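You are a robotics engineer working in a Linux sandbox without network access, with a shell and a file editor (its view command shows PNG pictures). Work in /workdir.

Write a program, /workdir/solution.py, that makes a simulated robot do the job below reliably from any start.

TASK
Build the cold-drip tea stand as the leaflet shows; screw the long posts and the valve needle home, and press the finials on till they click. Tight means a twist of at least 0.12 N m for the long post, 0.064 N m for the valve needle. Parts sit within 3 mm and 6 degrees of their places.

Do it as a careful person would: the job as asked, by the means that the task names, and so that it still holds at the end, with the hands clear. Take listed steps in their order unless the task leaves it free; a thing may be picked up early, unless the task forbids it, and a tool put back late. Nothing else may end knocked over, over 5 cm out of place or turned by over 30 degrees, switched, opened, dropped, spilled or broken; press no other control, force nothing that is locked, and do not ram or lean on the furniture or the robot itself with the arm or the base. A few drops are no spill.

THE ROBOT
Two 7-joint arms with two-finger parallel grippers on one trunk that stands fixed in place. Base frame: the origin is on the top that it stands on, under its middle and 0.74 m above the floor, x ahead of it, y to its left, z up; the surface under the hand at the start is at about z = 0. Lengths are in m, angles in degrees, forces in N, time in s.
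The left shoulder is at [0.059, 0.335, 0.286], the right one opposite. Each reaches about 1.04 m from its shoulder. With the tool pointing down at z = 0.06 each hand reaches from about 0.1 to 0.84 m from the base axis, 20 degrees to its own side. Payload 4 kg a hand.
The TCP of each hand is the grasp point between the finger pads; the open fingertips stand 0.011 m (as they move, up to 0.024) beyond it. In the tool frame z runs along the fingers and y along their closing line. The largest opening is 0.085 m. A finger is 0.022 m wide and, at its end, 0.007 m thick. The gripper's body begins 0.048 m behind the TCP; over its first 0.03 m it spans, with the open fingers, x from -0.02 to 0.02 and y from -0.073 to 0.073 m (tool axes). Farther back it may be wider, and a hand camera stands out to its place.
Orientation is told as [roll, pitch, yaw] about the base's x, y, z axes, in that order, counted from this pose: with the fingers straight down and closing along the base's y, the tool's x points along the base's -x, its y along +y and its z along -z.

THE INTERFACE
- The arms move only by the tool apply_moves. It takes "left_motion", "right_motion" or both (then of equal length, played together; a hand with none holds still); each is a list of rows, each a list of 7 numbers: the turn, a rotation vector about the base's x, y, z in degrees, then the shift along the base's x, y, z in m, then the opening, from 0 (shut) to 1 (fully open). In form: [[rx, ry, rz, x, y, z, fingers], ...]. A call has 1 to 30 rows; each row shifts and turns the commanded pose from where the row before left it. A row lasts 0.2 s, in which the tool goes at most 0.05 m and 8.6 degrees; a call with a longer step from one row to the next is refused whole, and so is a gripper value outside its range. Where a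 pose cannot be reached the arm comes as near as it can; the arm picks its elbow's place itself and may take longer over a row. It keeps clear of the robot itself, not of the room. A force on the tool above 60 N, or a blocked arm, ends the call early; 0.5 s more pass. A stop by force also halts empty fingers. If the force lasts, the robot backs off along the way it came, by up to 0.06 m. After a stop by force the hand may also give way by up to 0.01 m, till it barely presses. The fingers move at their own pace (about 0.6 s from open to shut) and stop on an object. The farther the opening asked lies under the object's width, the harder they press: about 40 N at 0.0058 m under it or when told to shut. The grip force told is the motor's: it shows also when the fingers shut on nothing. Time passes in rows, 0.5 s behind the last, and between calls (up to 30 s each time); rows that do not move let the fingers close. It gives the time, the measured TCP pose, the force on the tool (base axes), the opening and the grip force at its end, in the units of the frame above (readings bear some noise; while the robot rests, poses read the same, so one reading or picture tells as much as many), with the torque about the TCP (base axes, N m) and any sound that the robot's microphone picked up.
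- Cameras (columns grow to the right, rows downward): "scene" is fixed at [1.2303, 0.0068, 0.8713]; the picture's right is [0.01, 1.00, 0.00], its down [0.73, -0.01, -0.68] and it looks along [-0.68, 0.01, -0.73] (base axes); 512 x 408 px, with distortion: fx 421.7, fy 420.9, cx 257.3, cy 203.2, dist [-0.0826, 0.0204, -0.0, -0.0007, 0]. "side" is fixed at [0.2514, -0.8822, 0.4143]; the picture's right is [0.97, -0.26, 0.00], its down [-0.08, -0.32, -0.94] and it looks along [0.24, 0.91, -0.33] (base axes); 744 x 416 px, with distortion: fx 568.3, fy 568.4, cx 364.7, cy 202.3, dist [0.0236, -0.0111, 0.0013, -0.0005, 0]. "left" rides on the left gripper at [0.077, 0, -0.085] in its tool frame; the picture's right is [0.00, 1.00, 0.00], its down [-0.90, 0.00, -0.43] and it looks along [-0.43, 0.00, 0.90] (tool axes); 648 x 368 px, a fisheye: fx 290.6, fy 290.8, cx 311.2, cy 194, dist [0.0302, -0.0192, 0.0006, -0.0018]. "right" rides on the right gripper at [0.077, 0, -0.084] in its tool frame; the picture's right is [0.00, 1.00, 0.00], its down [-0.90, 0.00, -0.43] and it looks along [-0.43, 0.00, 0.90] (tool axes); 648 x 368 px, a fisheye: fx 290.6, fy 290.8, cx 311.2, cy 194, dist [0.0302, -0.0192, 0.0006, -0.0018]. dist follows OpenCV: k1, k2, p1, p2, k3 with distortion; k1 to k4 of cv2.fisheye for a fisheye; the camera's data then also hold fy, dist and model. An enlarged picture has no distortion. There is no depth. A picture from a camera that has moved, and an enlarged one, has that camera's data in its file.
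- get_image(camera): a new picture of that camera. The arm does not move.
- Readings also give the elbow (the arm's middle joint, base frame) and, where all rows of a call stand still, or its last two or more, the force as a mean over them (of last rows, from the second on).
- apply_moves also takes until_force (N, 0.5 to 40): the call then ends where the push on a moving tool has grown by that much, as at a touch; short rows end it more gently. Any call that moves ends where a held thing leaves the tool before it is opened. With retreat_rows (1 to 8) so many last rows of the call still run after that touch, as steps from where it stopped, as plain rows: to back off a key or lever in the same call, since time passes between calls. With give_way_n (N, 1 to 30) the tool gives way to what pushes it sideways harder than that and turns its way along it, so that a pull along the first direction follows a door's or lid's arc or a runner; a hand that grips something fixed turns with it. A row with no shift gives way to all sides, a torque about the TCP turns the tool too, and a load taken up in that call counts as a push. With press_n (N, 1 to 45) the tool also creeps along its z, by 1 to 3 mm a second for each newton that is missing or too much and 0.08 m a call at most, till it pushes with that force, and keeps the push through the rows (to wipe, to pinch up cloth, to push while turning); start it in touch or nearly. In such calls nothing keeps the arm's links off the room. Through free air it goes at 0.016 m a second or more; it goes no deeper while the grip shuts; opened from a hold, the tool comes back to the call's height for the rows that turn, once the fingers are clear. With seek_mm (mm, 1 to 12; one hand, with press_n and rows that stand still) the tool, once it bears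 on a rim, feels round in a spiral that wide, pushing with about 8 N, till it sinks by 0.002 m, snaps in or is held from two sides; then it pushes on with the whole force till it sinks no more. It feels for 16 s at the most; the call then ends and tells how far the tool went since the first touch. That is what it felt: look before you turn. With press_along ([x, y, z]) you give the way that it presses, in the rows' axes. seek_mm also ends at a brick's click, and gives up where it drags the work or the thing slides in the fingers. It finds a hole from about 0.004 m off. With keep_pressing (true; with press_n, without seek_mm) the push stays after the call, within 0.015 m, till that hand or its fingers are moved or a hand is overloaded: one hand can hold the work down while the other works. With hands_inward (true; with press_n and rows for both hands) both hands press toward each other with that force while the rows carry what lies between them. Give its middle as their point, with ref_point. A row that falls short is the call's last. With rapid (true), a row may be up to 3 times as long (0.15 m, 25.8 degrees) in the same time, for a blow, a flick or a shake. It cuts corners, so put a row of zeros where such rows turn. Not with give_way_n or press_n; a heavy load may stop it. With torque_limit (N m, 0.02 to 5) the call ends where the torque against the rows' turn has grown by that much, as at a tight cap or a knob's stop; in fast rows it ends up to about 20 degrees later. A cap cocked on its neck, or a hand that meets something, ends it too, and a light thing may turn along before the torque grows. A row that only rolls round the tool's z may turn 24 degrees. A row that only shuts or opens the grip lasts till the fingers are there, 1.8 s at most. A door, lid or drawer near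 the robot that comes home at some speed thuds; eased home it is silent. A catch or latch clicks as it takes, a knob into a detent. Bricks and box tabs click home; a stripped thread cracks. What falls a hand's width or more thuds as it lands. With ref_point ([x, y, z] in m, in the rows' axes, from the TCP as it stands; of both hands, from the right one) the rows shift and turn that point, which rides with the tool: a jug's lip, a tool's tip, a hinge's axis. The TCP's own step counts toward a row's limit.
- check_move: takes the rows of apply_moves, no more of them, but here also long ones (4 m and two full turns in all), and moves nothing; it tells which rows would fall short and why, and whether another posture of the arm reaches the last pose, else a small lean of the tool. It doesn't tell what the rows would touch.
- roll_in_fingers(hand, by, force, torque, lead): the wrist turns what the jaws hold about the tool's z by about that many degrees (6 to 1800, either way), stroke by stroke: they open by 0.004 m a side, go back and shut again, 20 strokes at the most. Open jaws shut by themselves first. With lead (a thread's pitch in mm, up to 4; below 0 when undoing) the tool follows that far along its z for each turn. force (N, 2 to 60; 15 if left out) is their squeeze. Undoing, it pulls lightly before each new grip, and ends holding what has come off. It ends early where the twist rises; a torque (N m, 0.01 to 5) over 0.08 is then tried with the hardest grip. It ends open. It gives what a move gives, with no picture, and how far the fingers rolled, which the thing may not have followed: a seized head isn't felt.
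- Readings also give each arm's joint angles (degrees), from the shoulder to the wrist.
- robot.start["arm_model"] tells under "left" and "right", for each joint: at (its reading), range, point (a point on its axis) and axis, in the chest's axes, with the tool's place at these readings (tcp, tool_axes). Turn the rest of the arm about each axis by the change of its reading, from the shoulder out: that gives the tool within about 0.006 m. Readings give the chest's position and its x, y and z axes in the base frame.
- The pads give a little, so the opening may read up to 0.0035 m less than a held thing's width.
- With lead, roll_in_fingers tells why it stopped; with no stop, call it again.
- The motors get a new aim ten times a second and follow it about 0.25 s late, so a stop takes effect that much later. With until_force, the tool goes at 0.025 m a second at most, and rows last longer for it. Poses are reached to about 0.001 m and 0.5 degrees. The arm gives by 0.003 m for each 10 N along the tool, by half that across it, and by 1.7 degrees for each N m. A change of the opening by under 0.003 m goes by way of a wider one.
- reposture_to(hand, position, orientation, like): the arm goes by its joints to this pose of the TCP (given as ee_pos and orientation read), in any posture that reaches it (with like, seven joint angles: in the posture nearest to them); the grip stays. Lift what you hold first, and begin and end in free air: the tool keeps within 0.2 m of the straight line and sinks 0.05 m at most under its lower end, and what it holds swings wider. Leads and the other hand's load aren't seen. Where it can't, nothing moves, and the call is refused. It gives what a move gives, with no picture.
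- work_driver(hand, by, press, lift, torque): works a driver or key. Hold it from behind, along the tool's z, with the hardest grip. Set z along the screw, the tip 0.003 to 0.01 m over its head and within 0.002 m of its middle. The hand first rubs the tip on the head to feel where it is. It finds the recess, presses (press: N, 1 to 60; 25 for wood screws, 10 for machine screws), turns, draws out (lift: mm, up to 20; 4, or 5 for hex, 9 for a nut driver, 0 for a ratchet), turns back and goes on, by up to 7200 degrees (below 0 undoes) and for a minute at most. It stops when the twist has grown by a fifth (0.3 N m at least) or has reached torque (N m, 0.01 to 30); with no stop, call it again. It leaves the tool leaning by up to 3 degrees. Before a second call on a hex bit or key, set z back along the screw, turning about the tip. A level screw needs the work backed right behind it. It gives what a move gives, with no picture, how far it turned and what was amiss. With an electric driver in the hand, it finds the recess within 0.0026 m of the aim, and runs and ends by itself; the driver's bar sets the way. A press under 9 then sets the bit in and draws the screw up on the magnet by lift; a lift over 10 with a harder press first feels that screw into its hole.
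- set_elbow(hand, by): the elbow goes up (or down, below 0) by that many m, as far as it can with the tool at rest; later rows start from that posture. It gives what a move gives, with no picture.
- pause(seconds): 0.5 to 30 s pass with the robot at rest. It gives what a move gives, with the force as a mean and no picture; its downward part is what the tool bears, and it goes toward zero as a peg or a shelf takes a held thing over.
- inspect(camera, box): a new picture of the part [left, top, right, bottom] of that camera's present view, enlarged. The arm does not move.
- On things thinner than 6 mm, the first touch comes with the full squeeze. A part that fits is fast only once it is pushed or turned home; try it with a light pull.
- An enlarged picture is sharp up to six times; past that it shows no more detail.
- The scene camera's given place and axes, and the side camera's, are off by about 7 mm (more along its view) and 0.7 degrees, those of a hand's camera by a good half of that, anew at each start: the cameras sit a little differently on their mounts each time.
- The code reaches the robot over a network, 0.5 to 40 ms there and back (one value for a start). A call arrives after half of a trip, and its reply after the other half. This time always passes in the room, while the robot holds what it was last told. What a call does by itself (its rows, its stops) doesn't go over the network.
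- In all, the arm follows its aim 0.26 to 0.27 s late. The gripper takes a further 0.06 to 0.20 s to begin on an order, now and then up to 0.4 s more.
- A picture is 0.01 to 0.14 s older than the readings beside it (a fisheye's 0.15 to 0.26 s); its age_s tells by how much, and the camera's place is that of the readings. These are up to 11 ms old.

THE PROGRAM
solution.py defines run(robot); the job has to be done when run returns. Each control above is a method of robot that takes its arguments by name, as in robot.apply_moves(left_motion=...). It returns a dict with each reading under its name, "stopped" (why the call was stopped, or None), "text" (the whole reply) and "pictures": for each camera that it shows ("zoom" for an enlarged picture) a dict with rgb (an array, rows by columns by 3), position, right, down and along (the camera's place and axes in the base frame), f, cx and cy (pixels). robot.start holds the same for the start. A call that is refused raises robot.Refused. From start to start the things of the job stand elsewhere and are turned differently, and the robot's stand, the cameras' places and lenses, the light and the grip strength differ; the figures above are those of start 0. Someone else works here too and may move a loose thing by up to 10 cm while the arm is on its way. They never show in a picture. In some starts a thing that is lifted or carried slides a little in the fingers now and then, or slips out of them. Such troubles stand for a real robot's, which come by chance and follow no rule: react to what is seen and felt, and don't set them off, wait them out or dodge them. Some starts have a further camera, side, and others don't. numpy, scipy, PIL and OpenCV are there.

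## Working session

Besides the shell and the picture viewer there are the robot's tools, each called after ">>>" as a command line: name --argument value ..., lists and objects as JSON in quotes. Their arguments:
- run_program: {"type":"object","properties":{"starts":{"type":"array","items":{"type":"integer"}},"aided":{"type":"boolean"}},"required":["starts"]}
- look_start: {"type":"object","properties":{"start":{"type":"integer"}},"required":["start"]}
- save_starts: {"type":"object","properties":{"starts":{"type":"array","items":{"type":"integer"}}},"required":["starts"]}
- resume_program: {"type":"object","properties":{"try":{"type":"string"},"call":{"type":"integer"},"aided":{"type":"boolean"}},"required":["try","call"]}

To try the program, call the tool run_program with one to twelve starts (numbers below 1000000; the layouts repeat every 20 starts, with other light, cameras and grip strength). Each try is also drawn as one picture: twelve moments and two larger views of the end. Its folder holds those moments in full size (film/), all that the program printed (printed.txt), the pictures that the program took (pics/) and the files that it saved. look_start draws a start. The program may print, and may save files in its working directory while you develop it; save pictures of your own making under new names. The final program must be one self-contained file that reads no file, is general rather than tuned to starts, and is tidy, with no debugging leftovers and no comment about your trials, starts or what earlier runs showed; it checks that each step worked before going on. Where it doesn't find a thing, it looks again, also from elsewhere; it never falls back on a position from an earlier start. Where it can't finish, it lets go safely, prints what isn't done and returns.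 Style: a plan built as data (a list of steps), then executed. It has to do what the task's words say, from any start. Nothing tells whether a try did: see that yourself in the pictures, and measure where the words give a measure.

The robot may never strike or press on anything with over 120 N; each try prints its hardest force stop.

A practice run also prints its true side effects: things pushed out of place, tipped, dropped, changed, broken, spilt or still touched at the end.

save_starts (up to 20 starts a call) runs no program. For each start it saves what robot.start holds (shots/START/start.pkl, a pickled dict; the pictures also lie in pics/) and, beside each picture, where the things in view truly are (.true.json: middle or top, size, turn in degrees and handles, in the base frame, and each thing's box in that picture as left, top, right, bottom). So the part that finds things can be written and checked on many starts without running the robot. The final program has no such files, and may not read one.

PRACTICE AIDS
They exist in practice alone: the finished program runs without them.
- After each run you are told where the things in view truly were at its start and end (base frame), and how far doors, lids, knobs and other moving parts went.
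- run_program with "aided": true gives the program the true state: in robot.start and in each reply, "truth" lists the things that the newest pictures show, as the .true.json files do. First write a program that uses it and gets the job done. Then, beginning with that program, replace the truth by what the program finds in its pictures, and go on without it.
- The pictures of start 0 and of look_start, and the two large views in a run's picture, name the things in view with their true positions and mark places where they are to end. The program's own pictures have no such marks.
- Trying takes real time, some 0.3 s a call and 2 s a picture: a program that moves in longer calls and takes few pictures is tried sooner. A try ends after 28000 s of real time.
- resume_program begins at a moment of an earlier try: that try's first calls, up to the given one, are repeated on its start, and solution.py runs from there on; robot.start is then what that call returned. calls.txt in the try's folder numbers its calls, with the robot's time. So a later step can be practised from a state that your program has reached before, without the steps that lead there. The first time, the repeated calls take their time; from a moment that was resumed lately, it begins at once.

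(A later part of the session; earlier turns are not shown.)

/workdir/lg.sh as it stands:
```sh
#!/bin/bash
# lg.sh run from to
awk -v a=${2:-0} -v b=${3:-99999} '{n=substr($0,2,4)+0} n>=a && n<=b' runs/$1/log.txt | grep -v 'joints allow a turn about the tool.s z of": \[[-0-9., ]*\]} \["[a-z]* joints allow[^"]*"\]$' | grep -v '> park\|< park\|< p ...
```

```bash
cd /workdir && W=250 ./lg.sh 017_start115 440 513 | grep -v "fit <genexpr>\|^\[.*\] look\|^ " | cut -c1-215 | head -120
```

```text
[ 441 799.1] apply R n6 d[-13.8 51.1 -25.2] -> [350.4 -62.1 80.7] [ 0.2 0. 105.1] w21.5 g41 F[ 0. 0.5 -0.3] Tz0.02 
[ 442 799.1] fit measure_load q0.60 d [-0.3 0.3 0.1] rot [ 0.9 0.2 -0. ]
[ 442 799.1] held (7.4,0.2,20.1 z=(-1.000,0.002,-0.019) h-177.1)
[ 442 799.1] truth brass finial [ 0.6 -0.3 0.2] yaw 15.0 tilt 90 z [0.045, 0.076]
[ 442 799.1] < hover right list20 0.040 = [(362.6,-109.7,21.0 z=(-0.259,0.966,0.000) h116.8),view442]
[ 443 801.5] apply R n9 d[ 10.5 -38.6 -0.2] {'until_force': 4.0} -> [ 361.6 -100.4 80.2] [ 0.3 1.1 105.1] w21.5 g41 F[ 0. -0.5 -0.5] Tz-0.04 
[ 444 803.5] apply R n7 d[ 0. 0. -32.] {'until_force': 4.0} -> [ 361.6 -101.1 47.9] [ 0.3 1.1 105.1] w21.5 g41 F[-0.1 0.1 -0.5] Tz0.00 
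[ 445 805.2] apply R n11 d[ 0. 0. -20.] {'until_force': np.float64(3.3)} -> [ 361.7 -100.7 41.3] [ 0.3 1.1 105.1] w21.5 g41 F[ 0.1 -0.1 0.9] Tz-0.01 STOP  6 (right hand)
[ 446 806.6] apply R n2 d[0. 0. 0.] -> [ 361.4 -100. 41.3] [ 0.3 1.1 105.1] w33.7 g0 F[1. 0.2 0.1] Tz-0.02 
[ 447 808.7] apply R n8 d[ 0. 0. 65.] -> [ 360.5 -100.8 105. ] [ 0.3 1.1 105.1] w33.7 g0 F[ 0.1 -0.3 0.9] Tz-0.01 
[ 447 808.7] < set_down = None
[ 447 808.7] < reposition = None cpu9.4
[ 447 808.7] > study finial(363.5,-108.3,21.0 z=(-0.259,0.966,0.000) h116.8)s0.79
[ 449 812.4] apply R n14 d[-11.2 40.7 89.7] -> [351. -59.4 194.6] [ 0. 0. 105.2] w33.7 g0 F[ 0.6 -0.1 0.1] Tz0.03 
[ 452 815.1] apply R n10 d[-29.4 -35.2 -60. ] -> [321.1 -95.5 135.3] [ 0.1 0. 174.9] w33.7 g0 F[-0.8 -0.4 -0.7] Tz0.01 
[ 455 818.6] apply R n14 d[ 23. -39.7 0. ] -> [ 342.6 -134.1 135.8] [ -0.2 0. -115.2] w33.7 g0 F[ 0.1 -0.4 -0.5] Tz0.00 
[ 456 818.6] < study = None
[ 456 818.6] found finial(363.0,-109.1,21.0 z=(-0.246,0.969,-0.003) h-77.4)s0.77 tilt90
[ 456 818.6] truth brass finial [-0.5 0.4 -0. ] yaw 14.0 tilt 90 z [0.005, 0.036]
[ 456 818.6] < choose_grasp [finial(363.0,-109.1,21.0 z=(-0.246,0.969,-0.003) h-77.4)s0.77] list7 list24 0.022 = None
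[ 456 818.6] > reposition finial(363.0,-109.1,21.0 z=(-0.246,0.969,-0.003) h-77.4)s0.77
[ 456 818.6] < choose_grasp [finial(363.0,-109.1,21.0 z=(-0.246,0.969,-0.003) h-77.4)s0.77] list15 list192 0.040 = [right,finial(363.0,-109.1,21.0 z=(-0.246,0.969,-0.003) h-77.4)s0.77,Grasp(t60 o40 held(-12.4,0.0,27
[ 456 818.6] > pick right finial(363.0,-109.1,21.0 z=(-0.246,0.969,-0.003) h-77.4)s0.77 Grasp(t60 o40 held(-12.4,0.0,27.3 z=(0.866,0.000,-0.500) h180.0))
[ 458 826.2] apply R n12 d[ 13. 49.5 -32.5] -> [356.5 -84.6 103. ] [ 0. -30.2 -75.8] w40.6 g0 F[-0.3 -0.3 1.2] Tz0.00 
[ 459 826.2] fit confirm q1.00 d [-0.1 0.6 -0.1] rot [0.3 0.1 0. ]
[ 459 826.2] < confirm right finial(363.0,-109.1,21.0 z=(-0.246,0.969,-0.003) h-77.4)s0.77 = True
[ 459 826.2] truth brass finial [-0.5 1.8 0. ] yaw 14.0 tilt 90 z [0.005, 0.036]
[ 460 829.5] apply R n13 d[ 0.4 -2.3 -64.5] {'until_force': 4.0} -> [357.2 -88.7 38.5] [ 0. -30.2 -75.9] w40.6 g0 F[0.3 0.4 0.5] Tz-0.02 
[ 461 830.5] apply R n2 d[ 0.3 -1.8 -0. ] -> [357.1 -90.5 39.1] [ 0. -30.2 -75.9] w21.4 g41 F[-0.6 0.1 0.1] Tz-0.04 
[ 462 832.6] apply R n8 d[ 0. 0. 65.] -> [357.6 -89.7 104.6] [ 0. -30.2 -75.9] w21.4 g40 F[-0.3 -0.2 0.2] Tz0.00 
[ 462 832.6] > set_down right list192
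[ 462 832.6] < hover TROUBLE there is no way to its place
[ 462 832.6] < set_down TROUBLE there is no way to its place
[ 462 832.6] < reposition TROUBLE there is no way to its place
[ 462 832.6] SAY finial: there is no way to its place
[ 462 832.6] > put_back right
[ 462 832.6] > set_down right list20
[ 464 837.2] apply R n4 d[ 17.3 -6.6 -24.4] -> [373.9 -97.4 78.9] [ 0. -30.2 -60.4] w21.4 g40 F[-0.1 -0.3 -0.7] Tz0.01 
[ 465 837.2] fit measure_load q0.27 d [ 0. 0. -0.3] rot [0. 0. 0.]
[ 465 837.2] held (-11.2,-0.1,26.1 z=(0.859,-0.003,-0.513) h180.0)
[ 465 837.2] truth brass finial [-1.2 2.6 -0.1] yaw 30.0 tilt 90 z [0.046, 0.077]
[ 465 837.2] < hover right list20 0.040 = [(365.0,-78.7,21.0 z=(-0.500,0.866,-0.000) h-23.9),view465]
[ 466 839.7] apply R n9 d[-20.9 36.6 -1.4] {'until_force': 4.0} -> [354.7 -59.6 78.7] [ 0.2 -30.7 -60.1] w21.4 g41 F[ 0. 0.8 -0.6] Tz-0.01 
[ 467 841.6] apply R n7 d[ 0. 0. -32.] {'until_force': 4.0} -> [353.5 -59.7 45.7] [ 0.2 -30.7 -60.1] w21.4 g41 F[ 0.4 -0.1 -0.4] Tz0.02 
[ 468 843.5] apply R n11 d[ 0. 0. -20.] {'until_force': np.float64(3.7)} -> [353.2 -60.1 37.9] [ 0.2 -30.7 -60.1] w21.4 g41 F[-0.5 0. 0.8] Tz0.01 STOP  7 (right hand)
[ 469 844.6] apply R n2 d[0. 0. 0.] -> [353.1 -60.2 37.9] [ 0.2 -30.7 -60.1] w33.5 g0 F[-0.5 0.2 -0.1] Tz0.03 
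[ 470 846.8] apply R n8 d[ 0. 0. 65.] -> [353.1 -59.4 102.3] [ 0.2 -30.7 -60.1] w33.5 g0 F[-0.2 0.4 -0.3] Tz0.01 
[ 470 846.8] < set_down = None
[ 470 846.8] < put_back = None cpu2.4
[ 470 846.8] > fetch job(st0 m0 t0)
[ 470 846.8] > study finial(364.6,-80.1,21.0 z=(-0.500,0.866,-0.000) h-23.9)s0.77
[ 472 849.0] apply R n7 d[ -7.6 -75.5 85.1] -> [ 345.9 -135.7 189. ] [ 14.5 2.7 -60. ] w33.5 g0 F[0.3 0.7 0.1] Tz-0.01 
[ 475 851.7] apply R n10 d[18.4 40.6 10.9] -> [364.1 -94.2 199.3] [ 7.9 -13. 8.7] w33.5 g0 F[1.2 0.1 0.7] Tz0.02 
[ 478 858.4] apply R n30 d[-16.7 34.7 -47.6] -> [346.9 -58.5 151.8] [-15. 0.5 134.4] w33.5 g0 F[ 0.3 -0.9 -0.6] Tz-0.02 
[ 479 860.5] apply R n8 d[ -3.9 8.1 -11.1] -> [343.2 -50.3 139.3] [-10. -11.9 80.8] w33.5 g0 F[-0.3 -0.4 -0.1] Tz-0.01 
[ 480 860.5] < study = None
[ 480 860.5] found finial(359.9,-70.1,10.0 h0.1)s0.68 tilt0
[ 480 860.5] truth brass finial [-0.9 1.1 1. ] yaw 29.0 tilt 90 z [0.005, 0.036]
[ 480 860.5] < choose_grasp [finial(359.9,-70.1,10.0 h0.1)s0.68] list7 list24 0.022 = [right,finial(359.9,-70.1,10.0 h0.1)s0.68,Grasp(t0 o40 held(0.0,0.0,26.7 z=(0.000,0.000,-1.000) h180.0))] cpu2.9
[ 480 860.5] > pick right finial(359.9,-70.1,10.0 h0.1)s0.68 Grasp(t0 o40 held(0.0,0.0,26.7 z=(0.000,0.000,-1.000) h180.0))
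[ 482 865.9] apply R n6 d[ 16.5 -17.9 -38.4] -> [358.9 -68.6 101.5] [-0.2 -0.4 56.9] w40.7 g0 F[0.5 0.6 0.4] Tz-0.01 
[ 483 865.9] fit confirm q0.92 d [0.3 0.3 0. ] rot [0. 0. 0.]
[ 483 865.9] < confirm right finial(359.9,-70.1,10.0 h0.1)s0.68 = True
[ 483 865.9] truth brass finial [-1.1 0.9 1. ] yaw 29.0 tilt 90 z [0.005, 0.036]
[ 484 869.3] apply R n14 d[ 1.2 -1.3 -64.8] {'until_force': 4.0} -> [359.2 -70.4 36.4] [ 0. 0.1 57. ] w40.7 g0 F[-0.1 -0.3 0.3] Tz-0.01 
[ 485 870.3] apply R n2 d[-0.9 -0.5 -0.3] -> [359. -70.5 36.5] [ 0. 0.1 57. ] w23.7 g41 F[-0.1 -1. 1.6] Tz0.02 
[ 486 872.5] apply R n8 d[ 0. 0. 65.] -> [358.1 -70. 101.7] [-0.1 0.1 57. ] w22.7 g41 F[-0.1 -0.4 0.2] Tz0.02 
[ 486 872.5] > insert job(st0 m0 t0)
[ 488 878.8] apply R n17 d[ 88.8 64.9 163.1] -> [448.8 -3.7 264.2] [ -0.3 0.3 104.9] w22.7 g40 F[0.6 0.3 0. ] Tz0.00 
[ 489 878.8] fit measure_load q0.28 d [-0.1 0.1 0.1] rot [ 0. -0. 0.]
[ 489 878.8] held (-9.2,0.0,33.8 z=(-0.207,-0.000,-0.978) h-180.0)
[ 489 878.8] truth brass finial [ 1. -9.1 8.9] yaw 89.0 tilt 89 z [0.233, 0.265]
[ 491 880.2] apply R n3 d[ 3.9 -14.4 4.7] -> [451.7 -18.5 269.3] [ 0. -12. 104.8] w22.7 g40 F[-0.7 -0.2 0.1] Tz0.03 
[ 492 880.2] fit measure_load q0.57 d [0. 0.1 0.1] rot [-0. -0. -0.]
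[ 492 880.2] held (-9.4,-0.0,33.7 z=(-0.207,0.000,-0.978) h-180.0)
[ 492 880.2] truth brass finial [ 1.4 -11.2 6.7] yaw 91.0 tilt 85 z [0.239, 0.271]
[ 492 880.2] < hover right list24 0.022 = [(458.0,-43.1,216.0 h104.9),view492] cpu2.6
[ 492 880.2] fit measure_stand q0.67 d [ 0.1 0.6 -0. ] rot [-0. 0. -0.]
[ 492 880.2] fit measure_stand q0.67 d [ 0.4 0.7 -0. ] rot [-0. 0. -0.3]
[ 492 880.2] fit measure_seat q0.96 d [-0.1 -0.2 -0. ] rot [ 0. 0. -0.]
[ 492 880.2] < measure_seat job(st0 m1 t0) view492 (447.6,-2.8,238.3 z=(0.000,-0.001,1.000) h104.8) = (458.2,-42.9,216.0 h104.9)
[ 493 883.0] apply R n9 d[ 10.5 -38.6 -0.2] {'until_force': 4.0} -> [462.1 -57.8 269.6] [ 0. -11.9 104.8] w22.7 g41 F[ 0.1 0.4 -0.5] Tz-0.01 
[ 494 884.2] apply R n3 d[ 0.2 -0.7 -10.6] {'until_force': 4.0} -> [462.6 -59.7 258.8] [ 0.1 -11.9 104.8] w22.7 g41 F[ 0.9 -0.3 -0.5] Tz-0.02 
[ 495 886.3] apply R n8 d[ -0.1 0.6 -15.9] {'until_force': 4.0} -> [463.1 -58.8 241.6] [ 0.1 -12. 104.8] w20.3 g41 F[-0.4 0.3 -0.6] Tz0.03 
[ 496 887.9] apply R n3 d[ 0. 0. -4.] {'until_force': 4.0} -> [463.5 -59. 241.3] [ 0.1 -11.9 104.8] w20.3 g41 F[ 0.1 0.1 -0.1] Tz0.00 STOP  3 (right hand)
[ 496 887.9] < insert = None cpu3.0
[ 496 887.9] > click_home job(st2 m0 t0)
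[ 497 889.4] apply R n5 d[0. 0. 0.] {'press_n': 12} -> [463.9 -59.6 240.8] [ -0.1 -12. 104.8] w20.3 g40 F[-0.5 -2.7 12.5] Tz0.04 
[ 498 891.0] apply R n5 d[0. 0. 0.] {'press_n': 25} -> [465.3 -60.3 240.5] [ -0.2 -12.1 104.9] w20.3 g41 F[-4.6 -5.7 25.5] Tz0.11 
[ 499 892.5] apply R n5 d[0. 0. 0.] {'press_n': 40} -> [466. -61. 239.9] [ -0.5 -12.3 105. ] w19.9 g41 F[-5.2 -7.9 39. ] Tz0.14 
[ 500 894.3] apply R n6 d[ 0. 0. 46.] -> [462.6 -58.7 263.1] [ 0. -11.9 104.7] w19.9 g41 F[ 0.3 -0.3 0. ] Tz0.02 
[ 500 894.3] < click_home TROUBLE it does not click
[ 500 894.3] SAY finial: it does not click
[ 500 894.3] > insert job(st1 m0 t0)
[ 502 895.5] apply R n3 d[-14.1 41.5 7.1] -> [448.6 -17.7 268.7] [ 0.3 -11.3 104.6] w19.9 g41 F[-0.5 -0.5 -0.9] Tz0.01 
[ 503 895.5] fit measure_load q0.40 d [-0.1 -0. 0.1] rot [-0. -0. -0.]
[ 503 895.5] held (-14.1,-0.1,31.9 z=(0.227,0.000,-0.974) h-180.0)
[ 503 895.5] truth brass finial [ 2.4 -9.7 5.7] yaw 106.0 tilt 89 z [0.24, 0.271]
[ 505 898.7] apply R n12 d[-26.3 -14.4 3.2] -> [421.8 -31.5 272.2] [ 0.6 13.6 164.6] w19.9 g41 F[ 0.3 0.2 -0.5] Tz0.01 
[ 506 898.7] fit measure_load q0.87 d [ 0.2 -0.1 -0.2] rot [-0. -0.1 0. ]
[ 506 898.7] held (-13.9,-0.1,32.1 z=(0.226,0.000,-0.974) h-180.0)
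[ 506 898.7] truth brass finial [ 6. -2. 9.3] yaw 168.0 tilt 89 z [0.242, 0.272]
[ 506 898.7] < hover right list24 0.022 = [(458.0,-42.5,216.0 h164.9),view506]
[ 506 898.7] fit measure_stand q0.28 d [-0.9 -0.2 -0. ] rot [-0. 0. 0.1]
[ 506 898.7] fit measure_stand q0.39 d [0.3 0.2 0. ] rot [ 0. -0. -0.3]
[ 508 900.9] apply R n6 d[-102.7 0.6 146.8] -> [320.7 -31.1 418.5] [-12.6 8.2 163.9] w19.9 g40 F[-0.6 0.6 -0.5] Tz0.01 
[ 511 904.2] apply R n13 d[98.8 27. 19.5] -> [418.2 -3.7 438.4] [ 0.4 0.4 -115.2] w19.9 g41 F[ 0.1 -0.4 -0.3] Tz0.03 
[ 512 904.2] fit measure_stand q0.21 d [ 0.9 0.2 -0. ] rot [-0. 0. 0.2]
[ 512 904.2] fit measure_stand q0.23 d [ 0.1 0.8 -0. ] rot [-0. -0. 0.1]
[ 512 904.2] fit measure_stand q0.26 d [-0.1 -0.7 0. ] rot [ 0. -0. -0.3]
[ 512 904.2] fit measure_stand q0.23 d [ 0.1 -0.3 0. ] rot [0. 0. 0.5]
[ 512 904.2] fit measure_stand q0.25 d [-0.1 -0.3 0. ] rot [-0. -0. -0.3]
[ 512 904.2] fit measure_stand q0.31 d [ 0.4 -0.5 -0. ] rot [0. 0. 0.3]
[ 512 904.2] fit measure_stand q0.26 d [0.1 0.3 0. ] rot [-0. -0. 0.]
[ 512 904.2] fit measure_stand q0.30 d [-0.2 -0.3 -0. ] rot [0. 0. 0.3]
[ 512 904.2] fit measure_stand q0.30 d [-0.2 -0. 0. ] rot [ 0. 0. -0.5]
[ 512 904.2] fit measure_stand q0.27 d [-0.2 0.3 0. ] rot [-0. 0. -0.]
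[ 512 904.2] fit measure_stand q0.25 d [-0.1 0. 0. ] rot [-0. -0. -0.2]
[ 512 904.2] fit measure_stand q0.25 d [-0.3 0.3 0. ] rot [-0. 0. -0.4]
[ 512 904.2] fit measure_stand q0.25 d [-0.3 0.3 -0. ] rot [-0. -0. -0.4]
```

```bash
cd /workdir && cat dev/sv.py; grep -A1 "found finial" runs/017_start*/log.txt | grep -v '^--' | sed -e 's/runs.017_start//; s/.log.txt.//; s/  */ /g' | cut -c1-150; RAW=1 C=4 python3 dev/sv.py 017_start115 450 453 456 459 473 476 480 483
```

```text
# sv.py run n1 n2 ... : views with what the program believed
exec(open('/workdir/dev/lib.py').read())
run=sys.argv[1]; V=run_views(run); ims=[]
for n in sys.argv[2:]:
    v=load_view(run,V[int(n)]); d=v.d
    items=[(SHAPES[k],p) for k,p in d['things'] if k in GRIPS and not os.environ.get('RAW')]
    if d['load'] and not os.environ.get('RAW'): items.append((SHAPES[d['load']],d['tool']@d['held']))
    im=draw(v,items); cv2.putText(im,n,(5,20),0,.7,(0,255,255),2); ims.append(im)
c=int(os.environ.get('C',3)); grid(ims,c,min(648,1800//c),'/workdir/pics/sv.png')
100[ 66 109.9] found finial(256.2,-181.6,10.0 z=(-0.000,-0.000,1.000) h0.0)s0.90 tilt0
100[ 66 109.9] truth brass finial [-0.2 0.6 0. ] yaw -144.0 tilt 0 z [0.01, 0.03]
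100[ 289 580.2] found finial(257.1,-181.3,10.0 z=(0.000,0.000,1.000) h-0.0)s0.87 tilt0
100[ 289 580.2] truth brass finial [-1.1 0.3 -0. ] yaw -144.0 tilt 0 z [0.01, 0.03]
100[ 299 597.6] found finial(132.2,-158.9,0.0 z=(-0.000,0.000,1.000) h-0.0)s0.95 tilt0
100[ 299 597.6] truth brass finial [-0.2 0.9 -0. ] yaw 173.0 tilt 0 z [0.0, 0.02]
100[ 432 769.0] found finial(132.2,-158.4,-0.0 z=(0.000,0.000,1.000) h0.0)s0.95 tilt0
100[ 432 769.0] truth brass finial [-0.2 0.4 0. ] yaw 173.0 tilt 0 z [0.0, 0.02]
100[ 503 859.1] found finial(256.2,-181.8,10.0 z=(-0.000,0.000,1.000) h0.0)s0.86 tilt0
100[ 503 859.1] truth brass finial [-0.2 0.8 0. ] yaw -144.0 tilt 0 z [0.01, 0.03]
100[ 698 1111.3] found finial(132.0,-159.0,-0.0 z=(0.000,0.000,1.000) h0.0)s0.94 tilt0
100[ 698 1111.3] truth brass finial [-0. 1. 0.] yaw 173.0 tilt 0 z [0.0, 0.02]
100[ 892 1358.3] found finial(256.2,-181.9,10.0 z=(-0.000,-0.000,1.000) h0.0)s0.88 tilt0
100[ 892 1358.3] truth brass finial [-0.2 0.9 0. ] yaw -144.0 tilt 0 z [0.01, 0.03]
101[ 76 116.0] found finial(551.0,-181.9,10.0 z=(-0.000,-0.000,1.000) h0.0)s0.77 tilt0
101[ 76 116.0] truth brass finial [ 1. -0.1 0. ] yaw -115.0 tilt 0 z [0.01, 0.03]
101[ 494 899.8] found finial(265.7,-340.9,11.2 z=(0.702,0.712,-0.021) h-132.3)s0.79 tilt91
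101[ 494 899.8] truth brass finial [-0.7 -0.2 0. ] yaw 137.0 tilt 94 z [-0.003, 0.025]
101[ 517 944.2] found finial(330.6,-6.0,21.0 z=(0.001,1.000,0.006) h100.3)s0.74 tilt90
101[ 517 944.2] truth brass finial [-0.6 -0. -0. ] yaw 180.0 tilt 90 z [0.008, 0.033]
102[ 56 85.8] found finial(325.9,28.7,10.0 z=(-0.000,0.000,1.000) h-0.0)s0.81 tilt0
102[ 56 85.8] truth brass finial [-0.9 0.3 -0. ] yaw 36.0 tilt 0 z [0.01, 0.03]
103[ 56 93.6] found finial(272.7,-171.7,10.0 z=(-0.000,-0.000,1.000) h0.0)s0.90 tilt0
103[ 56 93.6] truth brass finial [-0.7 1.7 0. ] yaw 81.0 tilt 0 z [0.01, 0.03]
106[ 55 83.6] found finial(328.1,-64.1,10.0 z=(-0.000,0.000,1.000) h-0.0)s0.88 tilt0
106[ 55 83.6] truth brass finial [-0.1 0.1 0. ] yaw 30.0 tilt 0 z [0.01, 0.03]
106[ 123 184.5] found finial(328.1,-64.3,10.0 z=(0.000,0.000,1.000) h0.0)s0.87 tilt0
106[ 123 184.5] truth brass finial [-0.1 0.3 -0. ] yaw 30.0 tilt 0 z [0.01, 0.03]
106[ 608 1055.0] found finial(398.2,-73.3,10.0 z=(-0.000,0.000,1.000) h0.0)s0.83 tilt0
106[ 608 1055.0] truth brass finial [-0.2 1.3 0. ] yaw 119.0 tilt 0 z [0.01, 0.03]
106[ 636 1103.2] found finial(329.1,-65.0,10.0 z=(-0.000,-0.000,1.000) h0.0)s0.86 tilt0
106[ 636 1103.2] truth brass finial [-1.1 1. 0. ] yaw 30.0 tilt 0 z [0.01, 0.03]
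108[ 352 664.9] found finial(325.2,-274.9,5.0 z=(-0.454,-0.062,0.889) h-0.1)s0.90 tilt27
108[ 352 664.9] truth brass finial [ 0.3 -0.4 0.1] yaw 71.0 tilt 30 z [-0.002, 0.03]
108[ 382 720.7] found finial(366.6,46.6,10.0 z=(-0.000,0.000,1.000) h-0.0)s0.81 tilt0
108[ 382 720.7] truth brass finial [0.4 1.4 0. ] yaw 152.0 tilt 0 z [0.01, 0.03]
111[ 56 95.7] found finial(127.7,-76.9,20.4 z=(-0.238,-0.264,-0.935) h59.9)s0.73 tilt159
111[ 56 95.7] truth brass finial [-0.3 0.5 -1.1] yaw 132.0 tilt 158 z [-0.004, 0.025]
111[ 303 616.5] found finial(128.0,-77.8,0.0 z=(0.000,0.000,1.000) h0.0)s0.70 tilt0
111[ 303 616.5] truth brass finial [-3. -1.2 -0. ] yaw 132.0 tilt 158 z [-0.004, 0.025]
111[ 385 733.6] found finial(127.4,-78.5,0.0 z=(0.000,0.000,1.000) h-0.0)s0.79 tilt0
111[ 385 733.6] truth brass finial [-2.4 -0.5 -0. ] yaw 132.0 tilt 158 z [-0.004, 0.025]
111[ 455 821.8] found finial(131.0,-79.1,5.3 z=(-0.466,0.117,0.877) h165.0)s0.65 tilt29
111[ 455 821.8] truth brass finial [-1.3 -1.1 -4.1] yaw 132.0 tilt 158 z [-0.004, 0.025]
111[ 536 931.7] found finial(127.9,-81.3,5.3 z=(-0.233,0.426,0.874) h120.0)s0.68 tilt29
111[ 536 931.7] truth brass finial [-0.6 -1.9 -4.1] yaw 132.0 tilt 158 z [-0.004, 0.025]
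111[ 607 1020.7] found finial(127.6,-77.4,0.0 z=(0.000,0.000,1.000) h0.0)s0.76 tilt0
111[ 607 1020.7] truth brass finial [-2.6 -1.6 -0. ] yaw 132.0 tilt 158 z [-0.004, 0.025]
111[ 872 1361.7] found finial(127.7,-78.0,0.0 z=(0.000,0.000,1.000) h0.0)s0.74 tilt0
111[ 872 1361.7] truth brass finial [-2.7 -1. -0. ] yaw 132.0 tilt 158 z [-0.004, 0.025]
115[ 384 695.9] found finial(398.4,-113.4,10.0 z=(0.000,0.000,1.000) h0.0)s0.86 tilt0
115[ 384 695.9] truth brass finial [-0.4 0.4 0. ] yaw 81.0 tilt 0 z [0.01, 0.03]
115[ 410 735.2] found finial(416.3,-372.4,20.6 z=(-0.283,-0.103,-0.953) h15.1)s0.78 tilt162
115[ 410 735.2] truth brass finial [ 2.5 1.4 -1. ] yaw 77.0 tilt 180 z [0.0, 0.02]
115[ 433 775.8] found finial(368.2,-121.6,21.0 z=(-0.760,0.650,-0.003) h-37.9)s0.79 tilt90
115[ 433 775.8] truth brass finial [0.4 0.1 0. ] yaw 51.0 tilt 90 z [0.006, 0.036]
115[ 456 818.6] found finial(363.0,-109.1,21.0 z=(-0.246,0.969,-0.003) h-77.4)s0.77 tilt90
115[ 456 818.6] truth brass finial [-0.5 0.4 -0. ] yaw 14.0 tilt 90 z [0.005, 0.036]
115[ 480 860.5] found finial(359.9,-70.1,10.0 z=(-0.000,0.000,1.000) h0.1)s0.68 tilt0
115[ 480 860.5] truth brass finial [-0.9 1.1 1. ] yaw 29.0 tilt 90 z [0.005, 0.036]
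119[ 68 115.1] found finial(341.5,57.9,10.0 z=(-0.000,0.000,1.000) h0.0)s0.88 tilt0
119[ 68 115.1] truth brass finial [ 0.5 -0.9 -0. ] yaw 148.0 tilt 0 z [0.01, 0.03]
119[ 153 248.0] found finial(340.6,56.7,10.0 z=(-0.000,0.000,1.000) h-0.0)s0.89 tilt0
119[ 153 248.0] truth brass finial [ 1.4 0.3 -0. ] yaw 148.0 tilt 0 z [0.01, 0.03]
119[ 620 1096.0] found finial(165.3,-216.2,20.4 z=(0.359,0.085,-0.929) h-165.0)s0.80 tilt158
119[ 620 1096.0] truth brass finial [ 1.1 0.4 -1.1] yaw -150.0 tilt 158 z [-0.004, 0.025]
119[ 643 1138.9] found finial(322.2,-32.7,21.0 z=(0.716,-0.698,0.004) h-59.3)s0.78 tilt90
119[ 643 1138.9] truth brass finial [ 0.7 -0.3 -0.1] yaw -134.0 tilt 90 z [0.007, 0.034]
```

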